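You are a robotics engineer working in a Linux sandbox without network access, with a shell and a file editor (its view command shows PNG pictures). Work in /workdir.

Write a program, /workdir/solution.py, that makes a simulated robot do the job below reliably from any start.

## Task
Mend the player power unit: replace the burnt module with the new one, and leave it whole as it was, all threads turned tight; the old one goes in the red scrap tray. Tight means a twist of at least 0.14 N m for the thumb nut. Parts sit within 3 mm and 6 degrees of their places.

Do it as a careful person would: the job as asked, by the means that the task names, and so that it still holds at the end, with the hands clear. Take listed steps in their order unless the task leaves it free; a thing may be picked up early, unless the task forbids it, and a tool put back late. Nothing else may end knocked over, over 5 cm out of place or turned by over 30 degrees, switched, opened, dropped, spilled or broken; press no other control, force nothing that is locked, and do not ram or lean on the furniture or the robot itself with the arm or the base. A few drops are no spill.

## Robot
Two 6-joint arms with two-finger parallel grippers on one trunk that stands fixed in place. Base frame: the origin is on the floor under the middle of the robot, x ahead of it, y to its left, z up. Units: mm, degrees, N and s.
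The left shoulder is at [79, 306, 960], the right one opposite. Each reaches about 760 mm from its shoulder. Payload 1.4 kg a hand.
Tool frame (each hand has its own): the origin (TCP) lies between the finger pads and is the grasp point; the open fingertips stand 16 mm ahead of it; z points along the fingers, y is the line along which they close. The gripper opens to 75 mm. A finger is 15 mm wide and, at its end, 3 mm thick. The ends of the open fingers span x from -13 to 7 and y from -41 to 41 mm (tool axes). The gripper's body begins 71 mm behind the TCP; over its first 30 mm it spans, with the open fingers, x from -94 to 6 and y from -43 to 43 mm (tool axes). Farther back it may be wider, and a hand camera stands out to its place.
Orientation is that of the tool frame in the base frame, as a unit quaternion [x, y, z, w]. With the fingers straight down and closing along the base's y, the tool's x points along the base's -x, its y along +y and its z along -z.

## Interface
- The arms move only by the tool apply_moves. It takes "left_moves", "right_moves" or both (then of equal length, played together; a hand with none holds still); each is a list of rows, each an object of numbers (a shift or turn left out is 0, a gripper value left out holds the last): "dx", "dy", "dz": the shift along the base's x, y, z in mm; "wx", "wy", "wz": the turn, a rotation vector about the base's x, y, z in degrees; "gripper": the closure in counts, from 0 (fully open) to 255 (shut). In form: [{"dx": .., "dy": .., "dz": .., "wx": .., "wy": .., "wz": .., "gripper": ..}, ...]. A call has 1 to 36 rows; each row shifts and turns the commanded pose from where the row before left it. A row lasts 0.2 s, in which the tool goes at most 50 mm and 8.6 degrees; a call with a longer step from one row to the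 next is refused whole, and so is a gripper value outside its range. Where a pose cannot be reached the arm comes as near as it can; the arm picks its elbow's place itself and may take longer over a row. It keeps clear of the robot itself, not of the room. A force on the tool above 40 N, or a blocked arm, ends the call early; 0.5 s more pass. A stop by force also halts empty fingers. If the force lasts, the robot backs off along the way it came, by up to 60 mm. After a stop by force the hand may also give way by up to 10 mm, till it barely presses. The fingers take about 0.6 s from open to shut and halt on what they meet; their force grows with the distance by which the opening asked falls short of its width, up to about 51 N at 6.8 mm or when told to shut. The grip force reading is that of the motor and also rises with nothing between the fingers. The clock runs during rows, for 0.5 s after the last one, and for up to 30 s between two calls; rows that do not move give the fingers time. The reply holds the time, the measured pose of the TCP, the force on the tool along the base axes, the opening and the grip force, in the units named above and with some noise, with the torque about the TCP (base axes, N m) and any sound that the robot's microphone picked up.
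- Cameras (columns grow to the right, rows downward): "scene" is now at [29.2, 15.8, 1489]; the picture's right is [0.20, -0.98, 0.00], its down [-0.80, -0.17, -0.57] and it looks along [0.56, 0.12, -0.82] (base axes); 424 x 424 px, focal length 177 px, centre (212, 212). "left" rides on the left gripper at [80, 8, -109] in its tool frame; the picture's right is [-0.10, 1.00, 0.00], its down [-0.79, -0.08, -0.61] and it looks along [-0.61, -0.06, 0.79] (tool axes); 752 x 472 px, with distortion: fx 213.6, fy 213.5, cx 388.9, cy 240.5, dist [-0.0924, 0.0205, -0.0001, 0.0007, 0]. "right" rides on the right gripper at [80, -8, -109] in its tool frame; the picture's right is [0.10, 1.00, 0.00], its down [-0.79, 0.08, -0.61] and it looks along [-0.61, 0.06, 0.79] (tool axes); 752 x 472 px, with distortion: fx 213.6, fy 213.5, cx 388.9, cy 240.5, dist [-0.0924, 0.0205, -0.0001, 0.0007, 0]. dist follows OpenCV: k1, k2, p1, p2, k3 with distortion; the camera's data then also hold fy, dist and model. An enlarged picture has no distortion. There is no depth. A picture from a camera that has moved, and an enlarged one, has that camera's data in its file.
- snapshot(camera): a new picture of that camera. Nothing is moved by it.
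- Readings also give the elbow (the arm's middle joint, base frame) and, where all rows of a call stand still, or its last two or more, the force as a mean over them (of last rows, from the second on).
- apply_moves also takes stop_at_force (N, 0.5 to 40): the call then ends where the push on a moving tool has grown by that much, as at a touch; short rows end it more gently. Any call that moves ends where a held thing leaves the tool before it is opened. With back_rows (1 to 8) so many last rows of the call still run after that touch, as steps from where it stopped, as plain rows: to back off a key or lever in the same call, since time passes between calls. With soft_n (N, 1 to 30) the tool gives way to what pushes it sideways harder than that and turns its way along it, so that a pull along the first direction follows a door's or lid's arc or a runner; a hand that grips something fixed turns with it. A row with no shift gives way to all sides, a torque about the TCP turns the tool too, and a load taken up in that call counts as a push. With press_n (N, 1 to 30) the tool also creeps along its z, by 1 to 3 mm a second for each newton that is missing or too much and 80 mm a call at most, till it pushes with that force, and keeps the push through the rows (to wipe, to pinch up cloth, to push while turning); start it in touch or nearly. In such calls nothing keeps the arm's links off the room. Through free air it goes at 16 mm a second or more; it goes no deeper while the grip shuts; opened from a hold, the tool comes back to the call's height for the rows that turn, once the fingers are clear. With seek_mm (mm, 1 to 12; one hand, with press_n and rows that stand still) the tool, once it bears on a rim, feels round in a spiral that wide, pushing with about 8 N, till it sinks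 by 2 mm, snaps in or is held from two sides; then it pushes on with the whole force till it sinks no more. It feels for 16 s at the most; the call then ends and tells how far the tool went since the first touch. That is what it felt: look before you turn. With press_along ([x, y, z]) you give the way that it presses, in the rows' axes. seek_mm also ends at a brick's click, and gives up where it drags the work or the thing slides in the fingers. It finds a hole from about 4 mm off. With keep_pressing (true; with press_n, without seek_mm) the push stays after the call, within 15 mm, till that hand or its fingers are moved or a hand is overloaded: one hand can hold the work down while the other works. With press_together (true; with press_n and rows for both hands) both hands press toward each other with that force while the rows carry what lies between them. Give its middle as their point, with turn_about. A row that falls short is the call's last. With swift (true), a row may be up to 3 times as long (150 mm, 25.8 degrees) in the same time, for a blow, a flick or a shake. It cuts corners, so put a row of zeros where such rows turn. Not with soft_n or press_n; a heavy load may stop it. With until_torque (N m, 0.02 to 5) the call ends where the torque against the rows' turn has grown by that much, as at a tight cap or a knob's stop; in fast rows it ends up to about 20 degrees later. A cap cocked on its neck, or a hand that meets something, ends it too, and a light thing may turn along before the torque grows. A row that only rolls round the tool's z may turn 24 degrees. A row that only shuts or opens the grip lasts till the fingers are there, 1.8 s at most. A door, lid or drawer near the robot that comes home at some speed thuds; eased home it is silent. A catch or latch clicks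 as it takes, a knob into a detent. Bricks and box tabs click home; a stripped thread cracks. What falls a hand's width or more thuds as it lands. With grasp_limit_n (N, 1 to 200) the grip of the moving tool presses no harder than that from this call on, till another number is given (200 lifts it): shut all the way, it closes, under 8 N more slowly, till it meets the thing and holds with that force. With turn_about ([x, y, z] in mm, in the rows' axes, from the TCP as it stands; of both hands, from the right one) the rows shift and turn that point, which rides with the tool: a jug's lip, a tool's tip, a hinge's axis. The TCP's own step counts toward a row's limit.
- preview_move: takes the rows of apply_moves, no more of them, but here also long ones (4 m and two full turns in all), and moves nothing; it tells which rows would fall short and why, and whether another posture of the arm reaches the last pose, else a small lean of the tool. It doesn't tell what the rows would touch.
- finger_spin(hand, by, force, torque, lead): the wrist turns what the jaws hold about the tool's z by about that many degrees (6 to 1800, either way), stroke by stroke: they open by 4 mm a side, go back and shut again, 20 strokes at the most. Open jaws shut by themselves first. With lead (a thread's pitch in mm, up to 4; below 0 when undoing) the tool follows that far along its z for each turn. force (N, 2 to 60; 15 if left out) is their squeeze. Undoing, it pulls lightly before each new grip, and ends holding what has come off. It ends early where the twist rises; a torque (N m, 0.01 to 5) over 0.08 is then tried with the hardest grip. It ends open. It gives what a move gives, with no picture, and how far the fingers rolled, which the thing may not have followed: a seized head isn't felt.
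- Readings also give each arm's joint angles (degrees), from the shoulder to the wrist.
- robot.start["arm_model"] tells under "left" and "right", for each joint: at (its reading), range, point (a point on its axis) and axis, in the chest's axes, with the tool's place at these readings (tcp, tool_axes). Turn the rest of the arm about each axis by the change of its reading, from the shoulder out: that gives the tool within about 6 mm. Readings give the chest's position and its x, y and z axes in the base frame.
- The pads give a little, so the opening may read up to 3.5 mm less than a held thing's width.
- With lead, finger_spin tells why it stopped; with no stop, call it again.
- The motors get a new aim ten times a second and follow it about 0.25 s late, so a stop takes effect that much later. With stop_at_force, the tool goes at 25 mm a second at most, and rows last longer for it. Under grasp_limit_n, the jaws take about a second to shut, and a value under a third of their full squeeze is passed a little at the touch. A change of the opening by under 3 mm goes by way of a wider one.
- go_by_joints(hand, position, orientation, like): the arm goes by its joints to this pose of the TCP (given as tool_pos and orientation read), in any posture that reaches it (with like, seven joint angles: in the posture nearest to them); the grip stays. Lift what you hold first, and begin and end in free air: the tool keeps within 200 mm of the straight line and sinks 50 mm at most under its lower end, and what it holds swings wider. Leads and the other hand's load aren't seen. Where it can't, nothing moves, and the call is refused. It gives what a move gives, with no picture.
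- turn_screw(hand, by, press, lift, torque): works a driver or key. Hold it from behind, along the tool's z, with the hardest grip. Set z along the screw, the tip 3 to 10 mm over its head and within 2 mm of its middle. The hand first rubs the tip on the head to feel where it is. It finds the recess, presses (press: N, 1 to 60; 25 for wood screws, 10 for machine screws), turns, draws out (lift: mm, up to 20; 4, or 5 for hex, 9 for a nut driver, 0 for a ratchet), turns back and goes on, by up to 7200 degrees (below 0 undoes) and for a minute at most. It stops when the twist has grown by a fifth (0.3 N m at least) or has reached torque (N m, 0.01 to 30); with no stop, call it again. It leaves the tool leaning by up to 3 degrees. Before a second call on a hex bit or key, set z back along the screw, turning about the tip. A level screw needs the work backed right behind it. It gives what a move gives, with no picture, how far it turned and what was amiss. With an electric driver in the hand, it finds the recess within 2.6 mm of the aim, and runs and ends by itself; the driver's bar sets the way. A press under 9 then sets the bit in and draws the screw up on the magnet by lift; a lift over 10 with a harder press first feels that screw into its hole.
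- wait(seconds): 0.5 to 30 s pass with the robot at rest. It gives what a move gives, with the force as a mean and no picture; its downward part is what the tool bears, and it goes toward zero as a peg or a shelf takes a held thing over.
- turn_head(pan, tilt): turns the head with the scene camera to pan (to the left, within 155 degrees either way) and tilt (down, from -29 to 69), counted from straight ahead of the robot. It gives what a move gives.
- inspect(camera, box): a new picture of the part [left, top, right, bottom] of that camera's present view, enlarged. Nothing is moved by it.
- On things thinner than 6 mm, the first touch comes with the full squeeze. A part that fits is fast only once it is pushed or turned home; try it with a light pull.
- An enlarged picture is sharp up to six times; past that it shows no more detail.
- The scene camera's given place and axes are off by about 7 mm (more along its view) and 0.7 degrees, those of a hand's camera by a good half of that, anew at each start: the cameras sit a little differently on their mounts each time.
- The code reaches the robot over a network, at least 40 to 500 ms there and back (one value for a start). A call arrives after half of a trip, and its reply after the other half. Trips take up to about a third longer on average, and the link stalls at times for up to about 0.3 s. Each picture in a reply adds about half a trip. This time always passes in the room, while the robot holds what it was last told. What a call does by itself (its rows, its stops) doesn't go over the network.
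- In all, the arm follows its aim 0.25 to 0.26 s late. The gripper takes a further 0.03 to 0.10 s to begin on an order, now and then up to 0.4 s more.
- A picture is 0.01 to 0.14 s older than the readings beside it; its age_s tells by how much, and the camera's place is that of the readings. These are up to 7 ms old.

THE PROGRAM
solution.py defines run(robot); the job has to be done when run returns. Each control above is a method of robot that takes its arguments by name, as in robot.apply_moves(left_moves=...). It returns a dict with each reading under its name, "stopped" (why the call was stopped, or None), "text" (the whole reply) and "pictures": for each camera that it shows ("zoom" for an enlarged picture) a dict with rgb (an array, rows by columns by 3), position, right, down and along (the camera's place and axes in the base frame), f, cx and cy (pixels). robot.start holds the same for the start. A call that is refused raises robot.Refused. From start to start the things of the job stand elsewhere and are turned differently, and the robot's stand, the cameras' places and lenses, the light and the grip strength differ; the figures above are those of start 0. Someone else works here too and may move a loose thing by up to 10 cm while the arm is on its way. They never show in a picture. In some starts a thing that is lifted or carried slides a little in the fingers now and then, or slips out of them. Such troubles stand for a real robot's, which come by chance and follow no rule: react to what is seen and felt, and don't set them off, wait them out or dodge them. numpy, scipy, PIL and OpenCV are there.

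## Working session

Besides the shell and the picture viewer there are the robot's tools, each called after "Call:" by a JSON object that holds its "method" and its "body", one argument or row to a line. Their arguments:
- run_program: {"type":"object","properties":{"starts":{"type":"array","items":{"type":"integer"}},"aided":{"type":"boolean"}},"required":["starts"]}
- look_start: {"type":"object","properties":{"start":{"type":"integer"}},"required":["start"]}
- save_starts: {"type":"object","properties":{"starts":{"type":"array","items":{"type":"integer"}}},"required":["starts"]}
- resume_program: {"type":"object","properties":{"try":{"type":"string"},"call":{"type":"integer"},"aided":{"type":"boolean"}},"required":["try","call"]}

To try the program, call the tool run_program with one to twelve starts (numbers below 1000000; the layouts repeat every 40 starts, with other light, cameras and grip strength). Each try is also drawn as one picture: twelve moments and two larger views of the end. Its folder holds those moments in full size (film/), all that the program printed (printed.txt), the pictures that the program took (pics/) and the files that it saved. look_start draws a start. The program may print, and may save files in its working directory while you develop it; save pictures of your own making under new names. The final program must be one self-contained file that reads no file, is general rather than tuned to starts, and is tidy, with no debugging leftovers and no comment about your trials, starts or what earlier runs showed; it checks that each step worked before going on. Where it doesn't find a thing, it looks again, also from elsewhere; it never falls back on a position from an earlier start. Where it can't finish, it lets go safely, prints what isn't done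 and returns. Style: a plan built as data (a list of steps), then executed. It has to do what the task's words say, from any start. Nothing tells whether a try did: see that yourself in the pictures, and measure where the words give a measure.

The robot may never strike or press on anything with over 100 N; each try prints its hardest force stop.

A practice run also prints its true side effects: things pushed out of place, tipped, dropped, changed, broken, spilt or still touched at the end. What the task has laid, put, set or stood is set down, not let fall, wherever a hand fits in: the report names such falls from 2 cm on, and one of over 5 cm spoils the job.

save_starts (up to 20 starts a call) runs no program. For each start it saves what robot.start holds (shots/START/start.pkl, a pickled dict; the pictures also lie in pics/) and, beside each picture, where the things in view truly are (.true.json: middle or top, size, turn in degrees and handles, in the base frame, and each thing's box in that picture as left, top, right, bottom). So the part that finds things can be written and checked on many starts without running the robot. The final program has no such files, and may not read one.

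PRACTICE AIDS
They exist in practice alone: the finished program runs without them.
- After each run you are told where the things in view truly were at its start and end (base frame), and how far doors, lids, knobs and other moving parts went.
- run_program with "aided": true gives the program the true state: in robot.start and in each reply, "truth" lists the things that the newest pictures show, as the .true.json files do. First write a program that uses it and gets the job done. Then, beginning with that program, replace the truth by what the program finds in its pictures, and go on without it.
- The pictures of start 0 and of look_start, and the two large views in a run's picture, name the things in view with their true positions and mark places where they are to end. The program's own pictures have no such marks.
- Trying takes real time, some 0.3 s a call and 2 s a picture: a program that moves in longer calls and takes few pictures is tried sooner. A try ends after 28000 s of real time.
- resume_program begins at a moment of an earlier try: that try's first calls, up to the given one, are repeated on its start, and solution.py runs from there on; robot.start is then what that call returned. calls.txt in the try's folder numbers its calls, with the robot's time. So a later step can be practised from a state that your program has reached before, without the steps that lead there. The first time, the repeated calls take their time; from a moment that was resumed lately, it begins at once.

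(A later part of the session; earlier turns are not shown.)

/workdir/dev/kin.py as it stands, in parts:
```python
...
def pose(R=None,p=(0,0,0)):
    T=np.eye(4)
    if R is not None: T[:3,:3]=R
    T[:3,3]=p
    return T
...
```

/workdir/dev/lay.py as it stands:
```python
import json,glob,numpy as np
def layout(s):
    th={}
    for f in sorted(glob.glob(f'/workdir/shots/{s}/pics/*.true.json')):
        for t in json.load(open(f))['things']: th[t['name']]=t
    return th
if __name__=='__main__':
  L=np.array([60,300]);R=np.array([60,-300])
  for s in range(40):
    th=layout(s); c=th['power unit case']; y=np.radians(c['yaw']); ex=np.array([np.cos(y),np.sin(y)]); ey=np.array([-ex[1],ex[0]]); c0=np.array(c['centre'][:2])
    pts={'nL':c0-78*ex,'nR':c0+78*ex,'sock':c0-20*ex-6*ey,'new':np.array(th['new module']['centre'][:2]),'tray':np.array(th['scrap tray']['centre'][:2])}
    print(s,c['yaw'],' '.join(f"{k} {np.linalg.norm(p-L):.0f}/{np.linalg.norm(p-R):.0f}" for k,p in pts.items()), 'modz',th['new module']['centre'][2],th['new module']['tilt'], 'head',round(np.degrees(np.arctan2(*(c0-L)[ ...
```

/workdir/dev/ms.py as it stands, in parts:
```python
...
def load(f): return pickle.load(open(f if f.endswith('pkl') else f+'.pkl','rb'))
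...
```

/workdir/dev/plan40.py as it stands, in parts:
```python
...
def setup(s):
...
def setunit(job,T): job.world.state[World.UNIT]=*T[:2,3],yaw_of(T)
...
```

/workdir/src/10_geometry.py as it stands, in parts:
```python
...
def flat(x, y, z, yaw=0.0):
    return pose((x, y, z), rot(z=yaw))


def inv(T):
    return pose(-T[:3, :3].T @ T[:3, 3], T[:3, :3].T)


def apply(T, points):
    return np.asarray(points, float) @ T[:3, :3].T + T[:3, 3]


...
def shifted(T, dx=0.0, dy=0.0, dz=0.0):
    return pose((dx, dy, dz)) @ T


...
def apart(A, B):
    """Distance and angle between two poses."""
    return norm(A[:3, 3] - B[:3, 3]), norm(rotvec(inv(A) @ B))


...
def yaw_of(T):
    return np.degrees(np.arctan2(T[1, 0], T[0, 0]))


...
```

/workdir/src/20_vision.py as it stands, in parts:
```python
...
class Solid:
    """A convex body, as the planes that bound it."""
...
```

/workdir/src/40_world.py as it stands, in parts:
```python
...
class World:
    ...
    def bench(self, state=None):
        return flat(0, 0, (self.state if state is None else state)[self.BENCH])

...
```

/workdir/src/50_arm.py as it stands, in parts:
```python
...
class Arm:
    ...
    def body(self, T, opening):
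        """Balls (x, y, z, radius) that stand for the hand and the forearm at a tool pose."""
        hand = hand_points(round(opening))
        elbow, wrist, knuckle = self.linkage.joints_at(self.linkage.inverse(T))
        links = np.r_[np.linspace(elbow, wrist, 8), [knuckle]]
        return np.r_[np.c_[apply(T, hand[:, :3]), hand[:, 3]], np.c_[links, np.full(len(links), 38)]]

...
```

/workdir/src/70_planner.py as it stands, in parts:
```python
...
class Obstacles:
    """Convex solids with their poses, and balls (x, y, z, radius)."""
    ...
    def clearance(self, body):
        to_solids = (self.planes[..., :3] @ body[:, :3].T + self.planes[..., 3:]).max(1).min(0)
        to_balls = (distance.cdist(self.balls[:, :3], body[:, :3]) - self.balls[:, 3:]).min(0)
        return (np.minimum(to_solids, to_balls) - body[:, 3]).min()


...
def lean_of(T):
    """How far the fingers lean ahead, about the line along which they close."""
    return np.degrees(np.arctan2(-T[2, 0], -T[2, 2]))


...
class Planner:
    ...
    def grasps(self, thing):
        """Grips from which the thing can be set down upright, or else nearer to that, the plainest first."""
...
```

View /workdir/v.png

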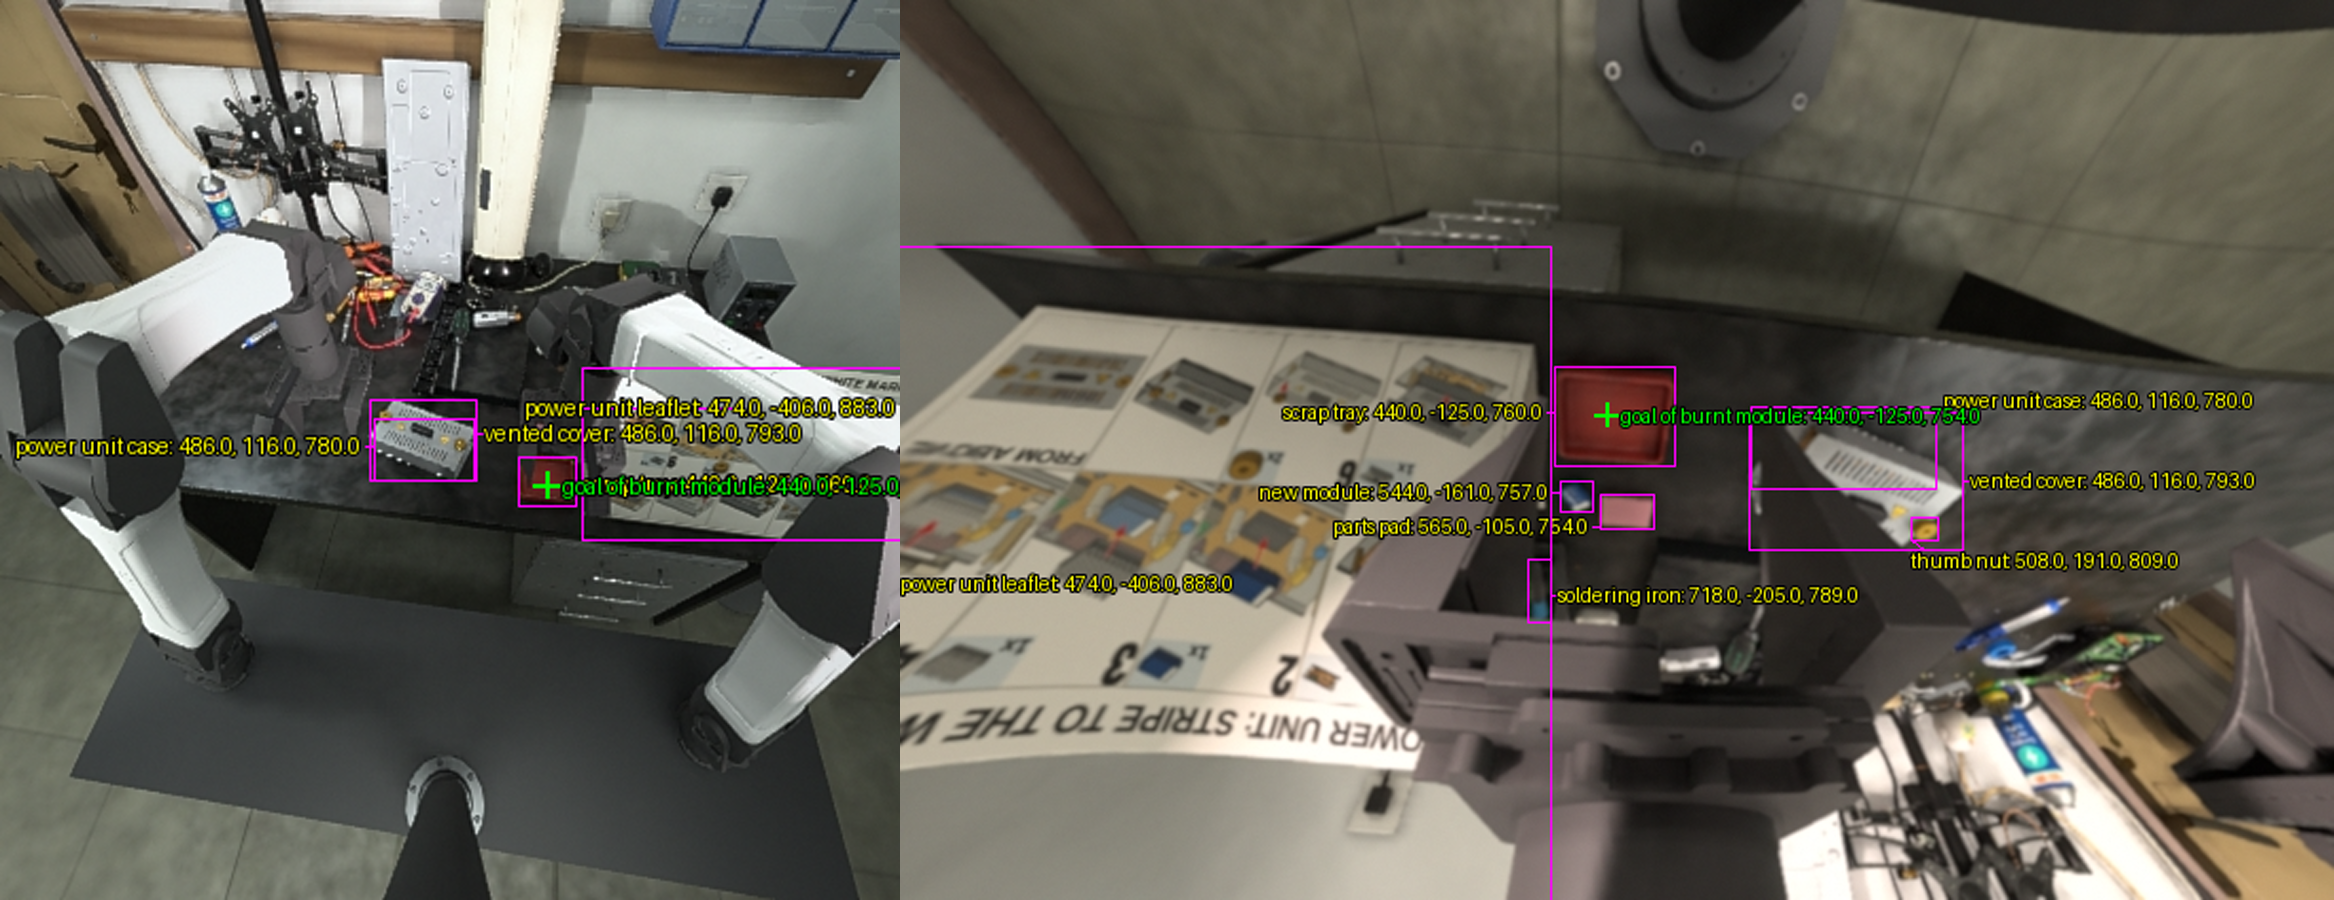

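```bash
cd /workdir/dev && cat > mc.py <<'E'
"""for each layout: the largest leftward error of the leaflet's estimate at which a grip on the new module is still found"""
from plan40 import *
LF=load('leaflets.pkl')
def true_leaflet(s):
    t=LF[s]; return flat(*t['centre'][:2],0,t['yaw']+90)@flat(-193/2,210,0)
for s in map(int,sys.argv[1:] or range(40)):
    job=setup(s); P=job.planner; b=job.bench; L=true_leaflet(s); m=job.things['new module']
    setunit(job,flat(b.edge+80,225,750,-95)); T=b.pose(m); t0=time.time()
    if T[1,3]-L[1,3]>110: continue
    out=[]
    real=Obstacles([(Solid([(x,y,z) for y in(-420,0) for x,z in((0,0),(4,0),(189,265),(193,265))]),job.world.bench()@L)])
    for dx,dy in ((0,-10),(0,0),(-15,8),(-30,16),(-30,24)):
        b.leaflet=flat(L[0,3]+dx,L[1,3]+dy,0)
        g=next(P.grasps(m),None)
        if g is None: out.append('NONE'); continue
        G=T@g.grip
        out.append('%s w%d l%.0f s%.0f k%.0f c%.0f'%(g.arm.name[0],g.width,lean_of(G),np.degrees(np.arcsin(G[2,1])),apart(g.grip,inv(g.held))[1],min(real.clearance(g.arm.body(shifted(G,dz=z),g.width+14)) for z in (0,32))))
    print(s,apply(inv(L),T[:3,3])[:2].round(),'yaw %.0f lf %.0f'%(yaw_of(T),yaw_of(L)),' | '.join(out),'%.0fs'%(time.time()-t0),flush=True)
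E
(timeout 500 python3 mc.py $(seq 0 19) > /tmp/mc1.txt 2>&1 &  timeout 500 python3 mc.py $(seq 20 39) > /tmp/mc2.txt 2>&1; wait); cat /tmp/mc1.txt /tmp/mc2.txt
```

```text
0 [66. 71.] yaw 54 lf 0 r w20 l10 s0 k0 c20 | r w20 l10 s0 k0 c20 | r w20 l10 s0 k0 c20 | r w20 l-0 s0 k0 c29 | r w20 l5 s-12 k12 c40 1s
1 [194.  41.] yaw -117 lf -2 l w32 l25 s-12 k23 c19 | l w32 l45 s-12 k23 c36 | NONE | NONE | NONE 15s
4 [180.  47.] yaw 180 lf 0 r w20 l15 s0 k0 c2 | r w20 l15 s-6 k6 c17 | r w20 l25 s-12 k16 c28 | r w32 l45 s12 k16 c22 | NONE 5s
5 [197.  60.] yaw 46 lf -3 l w32 l40 s0 k0 c22 | l w32 l40 s-6 k6 c34 | l w32 l45 s-6 k6 c39 | r w32 l-30 s12 k12 c51 | l w32 l45 s-12 k23 c41 6s
6 [166.  35.] yaw -145 lf 0 r w20 l10 s-12 k23 c5 | r w32 l45 s6 k21 c7 | r w32 l45 s-12 k12 c19 | NONE | NONE 9s
9 [182.  45.] yaw -110 lf 0 r w32 l30 s-6 k6 c21 | r w20 l35 s6 k21 c10 | r w20 l40 s6 k21 c21 | r w20 l45 s6 k29 c24 | r w20 l45 s12 k23 c32 3s
11 [143.  61.] yaw -71 lf 3 r w32 l10 s0 k0 c8 | r w32 l10 s0 k0 c8 | r w20 l30 s-6 k6 c9 | r w20 l35 s-6 k6 c19 | r w20 l40 s-6 k6 c29 1s
13 [126.  59.] yaw 78 lf 0 r w32 l20 s0 k0 c8 | r w32 l40 s0 k0 c8 | r w32 l40 s-6 k6 c16 | l w20 l45 s6 k29 c30 | l w20 l45 s12 k23 c36 2s
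15 [97. 56.] yaw -28 lf -1 r w20 l10 s-0 k28 c6 | r w20 l15 s-6 k21 c13 | l w20 l15 s-12 k23 c22 | l w20 l30 s-12 k23 c25 | r w20 l-25 s12 k12 c31 4s
20 [46. 45.] yaw 113 lf 0 r w20 l20 s0 k0 c1 | r w20 l25 s0 k0 c9 | r w20 l35 s0 k0 c19 | r w20 l40 s0 k10 c26 | r w20 l-25 s-12 k23 c35 2s
23 [144.  45.] yaw 75 lf 0 r w32 l30 s-6 k6 c11 | l w20 l40 s6 k29 c9 | l w20 l45 s6 k21 c27 | l w20 l45 s6 k21 c27 | l w20 l45 s12 k16 c30 5s
25 [212.  66.] yaw -130 lf 0 r w32 l45 s0 k0 c38 | r w32 l45 s0 k0 c38 | r w32 l45 s0 k0 c38 | r w32 l45 s0 k0 c38 | r w32 l45 s-6 k6 c43 0s
29 [210.  50.] yaw 16 lf -1 r w32 l40 s0 k0 c23 | r w32 l45 s-6 k12 c35 | l w32 l45 s12 k16 c19 | NONE | NONE 4s
35 [64. 42.] yaw -68 lf 0 l w20 l30 s0 k0 c6 | l w20 l35 s0 k0 c11 | l w20 l40 s0 k0 c17 | r w20 l-25 s-12 k30 c33 | r w20 l-30 s-12 k23 c32 4s
37 [102.  90.] yaw -3 lf -1 r w20 l10 s0 k0 c40 | r w20 l10 s0 k0 c40 | r w20 l10 s0 k0 c40 | r w20 l10 s0 k0 c40 | r w20 l10 s0 k0 c40 0s
38 [138.  40.] yaw 153 lf -1 l w20 l40 s-6 k6 c6 | l w20 l40 s-12 k12 c12 | l w20 l45 s-12 k23 c17 | l w32 l45 s6 k21 c27 | NONE 9s
```

```bash
cd /workdir && cat src/50_arm.py; sed -n 1,70p src/35_search.py
```

```text
# ---------------------------------------------------------------- one arm

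def counts(opening):
    return int(np.clip(round(255 * (1 - opening / 75)), 0, 255))


def row_between(A, B):
    values = np.r_[B[:3, 3] - A[:3, 3], rotvec(B[:3, :3] @ A[:3, :3].T)]
    return dict(zip(("dx", "dy", "dz", "wx", "wy", "wz"), map(float, values)))


WHITES = {"scene": (0, 0, -0.03), "left": (-0.01, 0, -0.06), "right": (0, 0, -0.075)}   # as the paints take them


class Link:
    """The calls to the robot, with its latest readings and what it has heard."""

    def __init__(self, robot):
        self.robot, self.readings, self.heard = robot, robot.start, ""
        self.gains = {camera: white_balance(robot.start["pictures"][camera]["rgb"], white)
                      for camera, white in WHITES.items()}

    def call(self, name, **arguments):
        try:
            reply = getattr(self.robot, name)(**arguments)
        except self.robot.Refused as refusal:
            raise Setback(f"{name} was refused: {refusal}") from refusal
        if "left_tool_pos" in reply:
            self.readings = reply
        self.heard += "".join(line for line in reply["text"].splitlines() if line.startswith("heard"))
        return reply

    def zoom(self, camera, pixels):
        """An enlarged picture that takes in these pixels of the camera's plain view."""
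        size = np.array(self.robot.start["pictures"][camera]["rgb"].shape[1::-1])
        low, high = np.clip(pixels.min(0), 0, size), np.clip(pixels.max(0), 0, size)
        extent = size * np.clip(((high - low) / size).max(), 1 / 6, 1)
        corner = np.clip((low + high - extent) / 2, 0, size - extent)
        reply = self.call("inspect", camera=camera, box=[int(round(v)) for v in (*corner, *(corner + extent))])
        return View(reply["pictures"]["zoom"], camera, self.gains[camera])


JOINT_SLACK = np.array([0.12, 0.28, 0.24, 0.22, 0.16, 0.15])    # degrees by which friction holds a joint back
SLACK_RATE = np.array([2, 6, 2, 2, 2, 3])                       # how fast that is taken up as the joint turns


class Arm:
    """Moves are given as true poses; the filter turns them into poses as the motors read them."""

    def __init__(self, link, world, name):
        self.link, self.world, self.name, self.linkage = link, world, name, world.links[name]
        self.slack, self.lead = np.zeros((2, 6))        # how far the aim is ahead: for friction, and to push

    def reading(self, key):
        return np.array(self.link.readings[f"{self.name}_{key}"], float)

    def joints(self):
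        return self.linkage.inverse(read_pose(self.link.readings, self.name))

    def tool(self):
        return self.world.tool(self.name, self.joints())

    def eye(self):
        return (self.tool() @ self.world.mounts[self.name])[:3, 3]

    def opening(self):
        return float(self.reading("opening"))

    def joints_for(self, T):
        return self.linkage.inverse(T) - self.world.state[World.JOINTS[self.name]]

    def margin(self, T):
        return self.linkage.margin(self.joints_for(T))

    def heading(self, point):
        """The direction in which the arm points to reach this point."""
        x, y = np.asarray(point)[:2] - self.linkage.base[:2]
        return np.degrees(np.arctan2(y, x))

    def body(self, T, opening):
        """Balls (x, y, z, radius) that stand for the hand and the forearm at a tool pose."""
        hand = hand_points(round(opening))
        elbow, wrist, knuckle = self.linkage.joints_at(self.linkage.inverse(T))
        links = np.r_[np.linspace(elbow, wrist, 8), [knuckle]]
        return np.r_[np.c_[apply(T, hand[:, :3]), hand[:, 3]], np.c_[links, np.full(len(links), 38)]]

    def follow(self, path, down=None, opening=None, **options):
        """A row for each item of the path: a pose to pass, or an opening that the fingers go to.

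        With down the tool is in touch, and the aim ends so far ahead that it pushes down with that force.
        """
        q = self.joints()
        aim, rows, lead = self.linkage.forward(q + self.slack + self.lead), [], self.lead
        start, slack = q, self.slack / 2
        for count, item in enumerate(path, 1):
            if np.isscalar(item):
                rows.append({"gripper": counts(item)})
                continue
            before, q = q, self.joints_for(item)
            self.slack = slack = np.clip(slack + SLACK_RATE * (q - before), -JOINT_SLACK, JOINT_SLACK)
            self.lead = lead + (self.linkage.give(q, -UP * (down or 0)) - lead) * count / len(path)
            last, aim = aim, self.linkage.forward(q + self.slack + self.lead)
            rows.append(row_between(last, aim))
        if opening is not None:
            rows[0]["gripper"] = counts(opening)
        for first in range(0, len(rows), 36):
            self.call("apply_moves", **{self.name + "_moves": rows[first:first + 36]}, **options)
        if down is not None:
            self.lead = self.lead + q - self.joints()
        elif np.abs(q - start).max() < 3:
            self.slack = np.clip(self.slack + 0.7 * (q - self.joints()), -1.3 * JOINT_SLACK, 1.3 * JOINT_SLACK)

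    def call(self, name, **arguments):
        """A call that moves this arm; an early stop is a setback."""
        reply = self.link.call(name, **arguments)
        if reply["stopped"]:
            self.slack, self.lead = np.zeros((2, 6))
            raise Setback(f"the {self.name} arm {reply['stopped']}")
        return reply

    def grip(self, opening):
        self.follow([opening])
        return self.opening()

    def line(self, T, step=12.0, rows=1, **options):
        start = self.tool()
        length, angle = apart(start, T)
        count = max(rows, int(length / step) + 1, int(angle / 5) + 1)
        self.follow([blend(start, T, (i + 1) / count) for i in range(count)], **options)

    def shift(self, dx=0.0, dy=0.0, dz=0.0, **options):
        self.line(shifted(self.tool(), dx, dy, dz), **options)

    def push(self, down, **options):
        """Push straight down with this force; below zero, pull up."""
        self.line(self.tool(), rows=3, down=down, **options)

    def settle(self, T, tolerance=1.2):
        """Go there, with small moves after it till the readings agree or something bears the hand."""
        self.line(T, rows=2)
        for _ in range(3 if tolerance > 1 else 6):
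            miss, force = T[:3, 3] - self.tool()[:3, 3], self.reading("contact_force")[2]
            if miss[2] < -2 and force > 6:
                self.lead = self.linkage.give(self.joints(), -UP * force)
                self.push(0)
                break
            if norm(miss[:2]) < tolerance and abs(miss[2]) < 1.5 * tolerance:
                break
            self.line(blend(self.tool(), T, 0.85))

    def sink(self, depth):
        """Aim lower by depth; gives how far the tool is then kept above its aim."""
        goal = shifted(self.world.tool(self.name, self.joints() + self.lead), dz=-depth)
        self.line(goal, step=4, down=0)
        return self.tool()[2, 3] - goal[2, 3]

    def sweep(self, A, B, step=50.0, turn=18.0):
        """Poses on a way that keeps within reach: the knuckle goes round the base, the wrist by its joints."""
        ends = []
        for T in (A, B):
            q = self.linkage.inverse(T)
            knuckle = self.linkage.joints_at(q)[2] - self.linkage.base
            ends.append(np.r_[q[0], np.hypot(*knuckle[:2]), knuckle[2], q[1:4].sum(), q[4:]])
        change = np.abs(ends[1] - ends[0])
        length = norm([np.radians(change[0]) * max(ends[0][1], ends[1][1]), change[1], change[2]])
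        count = int(np.ceil(max(length / step, (change[0] + change[3:].sum()) / turn, 1)))
        poses = []
        for share in np.r_[(np.arange(count) + 0.5) / count, 1]:
            heading, radius, z, pitch, yaw, roll = ends[0] + share * (ends[1] - ends[0])
            R = rot(z=heading) @ rot(y=pitch) @ rot(x=yaw) @ rot(z=roll)
            poses.append(pose(self.linkage.base + rot(z=heading) @ (radius, 0, z) + R @ self.linkage.hand, R))
        return poses

    def raised(self, T, level, inward=0.0):
        """The pose at another height, drawn toward the base by inward and as much more as the reach needs."""
        outward = rot(z=self.heading(T[:3, 3]))[:, 0]
        poses = [shifted(T, *(-outward[:2] * back), level - T[2, 3]) for back in np.arange(inward, inward + 200, 8)]
        return next((P for P in poses if self.margin(P) > 1.5), poses[0])

    def look(self, points):
        """An enlarged picture that takes in these points of the room."""
        lens = self.link.robot.start["pictures"][self.name]
        seen = apply(inv(self.tool() @ self.world.mounts[self.name]), points)
        rays = seen[:, :2] / np.maximum(seen[:, 2:], 20)
        square = np.minimum((rays ** 2).sum(1, keepdims=True), 4)
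        rays *= 1 + lens["dist"][0] * square + lens["dist"][1] * square ** 2
        view = self.link.zoom(self.name, rays * lens["f"] + (lens["cx"], lens["cy"]))
        self.world.note_posture(view)
        return view


# ---------------------------------------------------------------- finding things on the bench

FAINT, LIKELY, SURE = 0.3, 0.58, 0.7    # the worth of a sighting
SLANTS = ((0, 0), (14, 0), (-14, 0), (28, 0), (-28, 0), (0, 14), (0, -14))


class BenchMap:
    """A picture laid out on the bench's plane; rows run along x and columns along y."""

    CORNER, EXTENT = np.array([200.0, -560.0]), np.array([600, 1320])

    def __init__(self, view, camera, height, pixel=1.5):
        self.eye, self.height, self.pixel = camera[:3, 3], height, pixel
        self.points = self.point(np.moveaxis(np.indices((self.EXTENT / pixel).astype(int)), 0, -1))
        seen = apply(inv(camera), self.points)
        pixels = view.project(seen)
        self.shown = view.inside(pixels, 1) & (seen[..., 2] > 1)
        self.picture = view.sample(pixels)

    def point(self, cells):
        xy = self.CORNER + self.pixel * np.asarray(cells)
        return np.concatenate([xy, np.full(xy.shape[:-1] + (1,), self.height)], -1)

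    def cells(self, points):
        """Where points of the room show on the map."""
        rays = points - self.eye
        return (self.eye[:2] + rays[:, :2] * (self.height - self.eye[2]) / rays[:, 2:] - self.CORNER) / self.pixel

    def raised(self, point, height):
        """Where the line of sight to a point of the map is that high over the bench."""
        return point + (self.eye - point) * height / (self.eye[2] - self.height)

    def likeness(self, paint):
        """From 0 to 1, how much each cell looks like this paint."""
        red, green, blue = np.moveaxis(np.log(self.picture), -1, 0)
        measures = (red - green, paint.red, 0.04), (blue - green, paint.blue, 0.04), (green, np.log(paint.light), 0.2)
        misses = sum(((value - np.clip(value, *limits)) / width) ** 2 for value, limits, width in measures)
        return cv2.morphologyEx(np.float32(np.exp(-misses) * self.shown), cv2.MORPH_CLOSE, np.ones((3, 3)))

    def stencil(self, shape, T):
        """Weights that count the cells under the shape for it and those round it against it, and their first cell."""
        polygons = [self.cells(apply(T, solid.corners)) for solid in shape.solids]
        cells = np.concatenate(polygons)
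        corner = np.floor(cells.min(0)).astype(int) - 4
        inside = np.zeros(np.ceil(cells.max(0)).astype(int) + 5 - corner, np.float32)
        for polygon in polygons:
            cv2.fillConvexPoly(inside, cv2.convexHull(np.int32(16 * (polygon - corner)[:, ::-1])), 1, shift=4)
        ring = cv2.dilate(inside, np.ones((7, 7))) - cv2.dilate(inside, np.ones((3, 3)))
        return inside / inside.sum() - 0.6 * ring / ring.sum(), corner

    def match(self, likeness, shape, T, reach=0):
        """How well the shape covers a patch of its paint when it is moved by up to reach cells, and that move in mm."""
        weights, corner = self.stencil(shape, T)
        size = np.add(weights.shape, 2 * reach)
        window = cv2.getRectSubPix(likeness, tuple(size[::-1]), tuple((corner - reach + (size - 1) / 2)[::-1]))
        _, best, _, at = cv2.minMaxLoc(cv2.matchTemplate(window, weights, cv2.TM_CCORR))
        return best, self.pixel * (np.array(at[::-1]) - reach)

    def front_edge(self, behind, y0, y1):
        """x of the longest straight step in brightness that runs along the bench ahead of the robot."""
        columns = slice(*((np.array([y0, y1]) - self.CORNER[1]) / self.pixel).astype(int))
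        level = np.log(cv2.GaussianBlur(self.picture.mean(2), (0, 0), 1.5))[:, columns]
        steps = np.abs(level[4:] - level[:-4]) * (self.shown[4:] & self.shown[:-4])[:, columns]
        profile = np.percentile(ndimage.maximum_filter1d(steps, 5, axis=0), 30, axis=1)
        x = self.CORNER[0] + self.pixel * (np.arange(len(profile)) + 2)
        profile[x > behind] = 0
        return x[profile >= 0.6 * profile.max()].max()
```

```bash
cd /workdir && cat src/20_vision.py src/40_world.py
```

```text
# ---------------------------------------------------------------- edge models and their fit to a picture

UP = np.array([0.0, 0.0, 1.0])
LIGHT = np.ones(3) / 3                  # colour steps across an edge, from outside to inside
ORANGE = np.array([0.7, 0.0, -0.7])
GREEN = np.array([-0.35, 0.7, -0.35])
RED = np.array([0.7, -0.35, -0.35])
BLUE = np.array([-0.5, 0.0, 0.7])
CREAM = np.array([0.0, 0.3, 0.7])
ANY = np.zeros(3)


def rectangle(x0, x1, y0, y1):
    return np.array([(x0, y0), (x1, y0), (x1, y1), (x0, y1)], float)


def octagon(x, y, cut):
    half = np.array([(x - cut, -y), (x, cut - y), (x, y - cut), (x - cut, y)], float)
    return np.r_[half, -half]


def stadium(x, radius):
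    a = np.radians(np.linspace(-90, 90, 7))
    half = np.c_[x + radius * np.cos(a), radius * np.sin(a)]
    return np.r_[half, -half]


def circle(x, y, radius, corners=20):
    a = np.arange(corners) * 2 * np.pi / corners
    return np.c_[x + radius * np.cos(a), y + radius * np.sin(a)]


class Solid:
    """A convex body, as the planes that bound it."""

    def __init__(self, corners):
        self.corners = np.array(corners, float)
        self.planes = np.unique(ConvexHull(corners).equations.round(4), axis=0)

    @classmethod
    def prism(cls, outline, z0, z1):
        return cls([(x, y, z) for x, y in outline for z in (z0, z1)])

    def crossing(self, eye, points, grow):
        """Where the rays from eye (0) through the points (1) enter the body; inf for a miss."""
        height = self.planes[:, :3] @ eye + self.planes[:, 3] - grow
        slope = (points - eye) @ self.planes[:, :3].T + 1e-9
        at = -height / slope
        enter = np.where(slope < 0, at, -np.inf).max(1)
        leave = np.where(slope > 0, at, np.inf).min(1)
        return np.where((enter < leave) & (leave > 0), enter, np.inf)


class Shape:
    """Points along the edges of a thing, and the solids that can hide them."""

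    def __init__(self, step=2.0, grain=4.0, period=0.0, tolerance=0.35, big=False):
        self.step, self.solids = step, []
        self.big = big                          # a picture alone fixes all of its pose
        self.tolerance = tolerance              # by which a true edge may miss the model's
        self.period = period                    # after which its pattern repeats along x
        self.grain = grain                      # a fit finds its way from about this far off
        self.edges = np.zeros((0, 6, 3))        # point, tangent, inward, two face normals, colour step

    def edge(self, a, b, inward, colour, faces=(UP, UP), step=None):
        """With two like faces it is a painted line, else it counts where it is the outline."""
        a, b = np.array(a, float), np.array(b, float)
        count = max(1, int(norm(b - a) / (step or self.step)))
        rows = [(a + (b - a) * (i + 0.5) / count, (b - a) / norm(b - a), inward, *faces, colour)
                for i in range(count)]
        self.edges = np.concatenate([self.edges, np.array(rows, float)])
        return self

    def patch(self, outline, z, colour, step=None, face=UP):
        """A level area; outlines run counter-clockwise."""
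        for a, b in zip(outline, np.roll(outline, -1, 0)):
            self.edge((*a, z), (*b, z), np.cross(UP, (*(b - a), 0)), colour, (face, face), step)
        return self

    def bar(self, x, half, y, z0, z1):
        """A light upright bar on each of the two long sides."""
        for side, edge in product((1, -1), repeat=2):
            face, foot = (0, side, 0), (x + half * edge, y * side)
            self.edge((*foot, z0), (*foot, z1), (-edge, 0, 0), LIGHT, (face, face), 2.7)
        return self

    def prism(self, outline, z0, z1, colour=None, bevel=0.0):
        """An upright body; without a colour it only hides what lies behind it."""
        sides = (np.roll(outline, -1, 0) - outline)[:, ::-1] * (1, -1)
        sides /= np.linalg.norm(sides, axis=1)[:, None]
        before = np.roll(sides, 1, 0)
        mitre = (sides + before) / (1 + (sides * before).sum(1))[:, None]
        levels = [(z0, bevel), (z0 + bevel, 0), (z1 - bevel, 0), (z1, bevel)] if bevel else [(z0, 0), (z1, 0)]
        rings = [np.c_[outline - inset * mitre, np.full(len(outline), z)] for z, inset in levels]
        self.solids.append(Solid(np.concatenate(rings)))
        if colour is None:
            return self
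        for i, (side, other) in enumerate(zip(np.c_[sides, 0 * sides[:, 0]], np.c_[before, 0 * sides[:, 0]])):
            faces = [-UP, side - UP, side, side + UP, UP] if bevel else [-UP, side, UP]
            for ring, below, above in zip(rings, faces, faces[1:]):
                self.edge(ring[i], ring[(i + 1) % len(ring)], -below - above, colour, (below, above))
            self.edge((*outline[i], z0 + bevel), (*outline[i], z1 - bevel), -side - other, colour, (side, other))
        return self

    def visible(self, T, blockers=()):
        """The edge points that show; T and the blockers' poses are in the camera's frame."""
        eye = inv(T)[:3, 3]
        facing = np.einsum("nij,nj->ni", self.edges[:, 3:5], eye - self.edges[:, 0]) > 0
        painted = (self.edges[:, 3] == self.edges[:, 4]).all(1)
        shown = np.where(painted, facing[:, 0], facing[:, 0] != facing[:, 1])
        edges, painted = self.edges[shown], painted[shown]
        shown = np.ones(len(edges), bool)
        for solid in self.solids:
            shown &= solid.crossing(eye, edges[:, 0], -0.2) > np.where(painted, 0.997, 1e6)
        for solid, place in blockers:
            to_solid = inv(place)
            shown &= solid.crossing(to_solid[:3, 3], apply(to_solid @ T, edges[:, 0]), 0.8) > 1
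        return edges[shown]


def white_balance(rgb, white):
    """Gains that give the brightest of a picture's pale parts this tint, as the logarithm of each colour over green."""
    pixels = cv2.GaussianBlur(rgb, (0, 0), 1.5).reshape(-1, 3).astype(float)
    pixels = pixels[(pixels.max(1) < 250) & (pixels.min(1) > 30)]
    tints, level, tint = np.log(pixels / pixels[:, 1:2]), pixels[:, 1], np.zeros(3)
    for width in (0.45, 0.2, 0.12):
        pale = np.abs(tints - tint).max(1) < width
        tint = np.median(tints[pale & (level >= np.percentile(level[pale], 90))], 0)
    return np.exp(white - tint)


class View:
    """An enlarged (and so undistorted) picture with the camera's place as it was given."""

    def __init__(self, picture, camera, gains=1.0):
        self.camera, self.rgb, self.focal = camera, picture["rgb"], picture["f"]
        self.centre = np.array([picture["cx"], picture["cy"]]) - 0.5
        u, _, vt = np.linalg.svd(np.array([picture["right"], picture["down"], picture["along"]]).T)
        self.given = pose(picture["position"], u @ vt)
        self.smooth = cv2.GaussianBlur(np.float32(self.rgb * gains), (0, 0), 0.8) + 20

    def project(self, points):
        return points[..., :2] / np.maximum(points[..., 2:], 1) * self.focal + self.centre

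    def inside(self, pixels, border=0):
        size = np.array(self.rgb.shape[1::-1])
        return ((pixels >= border) & (pixels <= size - 1 - border)).all(-1)

    def sample(self, pixels):
        pixels = pixels.astype(np.float32)
        return cv2.remap(self.smooth, pixels[..., 0], pixels[..., 1], cv2.INTER_LINEAR,
                         borderMode=cv2.BORDER_REPLICATE)

    def edge_candidates(self, pixels, normals, colours, reach):
        """Offsets and strengths of the colour steps that lie across each edge point."""
        offsets = np.arange(-reach - 2, reach + 3.0)
        lines = pixels[:, None] + normals[:, None] * offsets[:, None]
        aside = 1.5 * normals[:, None, ::-1] * (1, -1)
        profile = self.sample(lines - aside) + self.sample(lines) + self.sample(lines + aside)
        level = (profile[:, 2:] + profile[:, :-2]) / 4 + profile.mean(1, keepdims=True) / 2
        change = (profile[:, 2:] - profile[:, :-2]) / level
        response = np.where(colours.any(1)[:, None], (change * colours[:, None]).sum(-1),
                            np.sqrt((change ** 2).mean(-1)))
        a, b, c = response[:, :-2], response[:, 1:-1], response[:, 2:]
        peak = (b > a) & (b >= c) & (b > 0.04)
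        fine = np.where(peak, 0.5 * (a - c) / np.minimum(a - 2 * b + c, -1e-6), 0)
        return offsets[2:-2] + fine, np.where(peak, b / (np.abs(b) + 0.15), 0)


Fit = namedtuple("Fit", "pose score count information even")
LOOSE = np.diag([20.0] * 3 + [10.0] * 3) ** 2           # a spread that hardly holds a fit back


def fit_shape(view, shape, expected, spread, blockers=(), start=None, reaches=(3, 1.5, 0.8, 0.5), thin=1):
    """Pose of a shape in the camera's frame that lays its edges on the picture's.

    spread is the covariance of the expected pose in the shape's own frame. The score is the
    share of the visible edge points that found an edge; in the even one all sides count alike.
    """
    T = expected if start is None else start
    stiffness = np.linalg.inv(spread)
    for reach in reaches:
        edges = shape.visible(T, blockers)[::thin]
        edges = edges[view.inside(view.project(apply(T, edges[:, 0])), 4)]
        if len(edges) < 6:
            return Fit(T, 0.0, 0, np.zeros((6, 6)), 0.0)
        points = edges[:, 0]
        seen = apply(T, points)
        pixels, scale = view.project(seen), view.focal / np.median(seen[:, 2])
        normals = (view.project(apply(T, points + 0.1 * edges[:, 1])) - pixels)[:, ::-1] * (1, -1)
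        inward = view.project(apply(T, points + 0.1 * edges[:, 2])) - pixels
        normals *= (np.sign((normals * inward).sum(1)) / (np.linalg.norm(normals, axis=1) + 1e-9))[:, None]
        offsets, strength = view.edge_candidates(pixels, normals, edges[:, 5], int(max(reach * scale, 2)) + 1)
        trust = min(1.0, 30 / len(points)) / max(0.2 * scale, 0.5, 0.3 * reach * scale) ** 2
        for share in (0.7, 0.7, 0.5, 0.4, 0.4):
            seen = apply(T, points)
            misses = offsets - ((view.project(seen) - pixels) * normals).sum(1)[:, None]
            weights = strength / (1 + (misses / max(share * reach * scale, 0.6)) ** 2) ** 2
            best = np.arange(len(points)), weights.argmax(1)
            miss, weight = misses[best], weights[best] * trust
            slope = np.c_[normals, -(normals * seen[:, :2]).sum(1) / seen[:, 2]] * view.focal / seen[:, 2:]
            slope = slope @ T[:3, :3]
            jacobian = np.c_[slope, np.radians(np.cross(points, slope))]
            information = (jacobian.T * weight) @ jacobian
            pull = (jacobian.T * weight) @ miss + stiffness @ twist(inv(T) @ expected)
            T = T @ untwist(np.linalg.solve(information + stiffness, pull))
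    found = (weight > 0) & (np.abs(miss) < max(1.0, max(0.7 * reaches[-1], shape.tolerance) * scale))
    rarity = 1 / ((normals @ normals.T > 0.8).sum(1) + 2)
    return Fit(T, found.mean(), len(points), information, np.average(found, weights=rarity))


def doubts(shape, T, spread):
    """Independent errors of one sigma as twists, and by how many mm each moves the edges across the view."""
    points = shape.edges[::5, 0]
    seen = apply(T, points)
    moves = np.concatenate([np.broadcast_to(np.eye(3), (len(points), 3, 3)),
                            np.radians(np.cross(np.eye(3), points[:, None]))], 1) @ T[:3, :3].T
    rays = seen / np.linalg.norm(seen, axis=1, keepdims=True)
    root = np.linalg.cholesky(spread)
    across = root.T @ np.cross(moves, rays[:, None])
    squares, modes = np.linalg.eigh(np.einsum("nik,njk->ij", across, across) / len(points))
    return (root @ modes).T[::-1], np.sqrt(np.abs(squares))[::-1]


def search_shape(view, shape, expected, spread, blockers=(), most=120):
    """The best fit within the spread: a rough pass over a grid of starts, then hops from the best to a better."""
    errors, sizes = doubts(shape, expected, spread)
    thin = max(1, len(shape.visible(expected)) // 70)

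    def best_from(starts, reach):
        if len(starts) > 4:
            rough = [fit_shape(view, shape, expected, spread, blockers, T, (reach, 2), thin) for T in starts]
            starts = [fit.pose for fit in sorted(rough, key=merit)[-4:]]
        return max((fit_shape(view, shape, expected, spread, blockers, T) for T in starts), key=merit)

    step = max(shape.grain, np.sqrt(np.pi * 9 * sizes[0] * sizes[1] / most))
    grid = np.mgrid[-15:16, -15:16].reshape(2, -1).T * step / sizes[:2]
    best = best_from([expected @ untwist(cell @ errors[:2]) for cell in grid if norm(cell) <= 3], step)
    hops = [(shape.period * count, 0, 0, 0, 0, 0) for count in (1, 2) if shape.period]
    hops += [error / size * length for error, size in zip(errors, sizes)
             for length in shape.grain * np.array([0.7, 1.5]) if length < 3 * size]
    while hops and best.score < 0.95:
        starts = [best.pose @ untwist(np.multiply(hop, side)) for hop in hops for side in (1, -1)]
        hopped = best_from(starts, shape.grain)
        if merit(hopped) < merit(best) + 0.01:
            break
        best = hopped
    if shape.big:
        return freed(view, shape, best, blockers)
    return unlocked(view, shape, best, spread, blockers) if shape.period else best


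def freed(view, shape, best, blockers):
    """The fit made again, free of what was expected, for as long as that betters it."""
    while True:
        free = fit_shape(view, shape, best.pose, LOOSE, blockers)
        if merit(free) < merit(best) + 0.03:
            return best
        best = free


def unlocked(view, shape, best, spread, blockers):
    """Fine ribs also fit at a wrong distance or one rib off: try those poses, free of what was expected."""
    while best.even < 0.985:
        sight = best.pose[:3, 3] @ best.pose[:3, :3] / norm(best.pose[:3, 3])
        starts = [best.pose @ pose(depth * sight + (ribs * shape.period, 0, 0))
                  for ribs, depth in product((-1, 0, 1), (-7, -3, 3, 7))]
        hopped = max((fit_shape(view, shape, T, spread, blockers) for T in starts), key=merit)
        if merit(hopped) < merit(best) + 0.015:
            break
        best = hopped
    return best


def merit(fit):
    return (fit.score + fit.even) / 2 * fit.count / (fit.count + 10)


# ---------------------------------------------------------------- what is known about the robot and the bench

class World:
    """A Kalman filter over the robot's errors, the bench's height and the unit's place."""

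    JOINTS = {"left": slice(0, 6), "right": slice(6, 12)}
    MOUNT = {"left": slice(12, 18), "right": slice(18, 24), "scene": slice(24, 30)}
    UNIT, BENCH = slice(30, 33), 33

    def __init__(self, start):
        self.state = np.zeros(34)
        self.state[self.BENCH] = BENCH_HEIGHT
        self.spread = np.diag(np.r_[[2.0] * 12, ([3.5] * 3 + [0.4] * 3) * 2, 5, 5, 8, [0.6] * 3, 30, 30, 10, 8] ** 2)
        self.links, self.mounts, self.last_joints = {}, {}, {}
        for hand in self.JOINTS:
            self.links[hand] = Linkage(start["arm_model"][hand], np.array(start["chest position"]))
            self.mounts[hand] = inv(read_pose(start, hand)) @ View(start["pictures"][hand], hand).given

    def bench(self, state=None):
        return flat(0, 0, (self.state if state is None else state)[self.BENCH])

    def unit(self, state=None):
        state = self.state if state is None else state
        x, y, yaw = state[self.UNIT]
        return flat(x, y, state[self.BENCH], yaw)

    def tool(self, hand, joints, state=None):
        return self.links[hand].forward(joints + (self.state if state is None else state)[self.JOINTS[hand]])

    def joints_in(self, view):
        return self.links[view.camera].inverse(view.given @ inv(self.mounts[view.camera]))

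    def camera(self, view, state=None):
        state = self.state if state is None else state
        place = view.given
        if view.camera != "scene":
            place = self.tool(view.camera, self.joints_in(view), state) @ self.mounts[view.camera]
        return place @ untwist(state[self.MOUNT[view.camera]])

    def loosen(self, part, sigmas):
        index = np.arange(len(self.state))[part]
        self.spread[index, index] += np.square(sigmas)

    def note_posture(self, view):
        """The joints' errors change a little with the posture."""
        if view.camera != "scene":
            joints = self.joints_in(view)
            change = np.abs(joints - self.last_joints.get(view.camera, joints))
            self.loosen(self.JOINTS[view.camera], 0.05 + 0.002 * change[3:].max() + 0.008 * change[:3].max())
            self.last_joints[view.camera] = joints

    def sensitivity(self, function, state):
        """Twist of a pose, in its own frame, per unit of each state."""
        back = inv(function(state))
        return np.stack([twist(back @ function(state + 0.01 * e)) / 0.01 for e in np.eye(len(state))], 1)

    def expect(self, view, parent, local, slack):
        """A thing's pose in the camera's frame and its covariance; slack is along the parent's axes."""
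        def seen(state):
            return inv(self.camera(view, state)) @ parent(state) @ local
        turn = np.kron(np.eye(2), local[:3, :3].T)
        own = turn @ np.diag(np.square(slack) + 1e-4) @ turn.T
        slope = self.sensitivity(seen, self.state)
        return seen, own, slope @ self.spread @ slope.T + own

    def search(self, view, shape, parent, local, slack, blockers=()):
        """blockers: solids with their poses in the room."""
        seen, _, spread = self.expect(view, parent, local, slack)
        back = inv(self.camera(view))
        return search_shape(view, shape, seen(self.state), spread, [(solid, back @ T) for solid, T in blockers])

    def learn(self, view, fit, parent, local, slack):
        """Take a fit in."""
        seen, own, _ = self.expect(view, parent, local, slack)
        noise = own + np.linalg.inv(fit.information + 1e-6 * np.eye(6)) + np.diag([0.1] * 3 + [0.05] * 3) ** 2
        state = self.state
        for _ in range(3):
            slope = self.sensitivity(seen, state)
            gain = self.spread @ slope.T @ np.linalg.inv(slope @ self.spread @ slope.T + noise)
            state = self.state + gain @ (twist(inv(seen(state)) @ fit.pose) + slope @ (state - self.state))
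        self.state = state
        self.spread = self.spread - gain @ slope @ self.spread
        self.spread = (self.spread + self.spread.T) / 2


def read_pose(readings, hand):
    return pose(readings[hand + "_tool_pos"], Rotation.from_quat(readings[hand + "_orientation"]).as_matrix())
```

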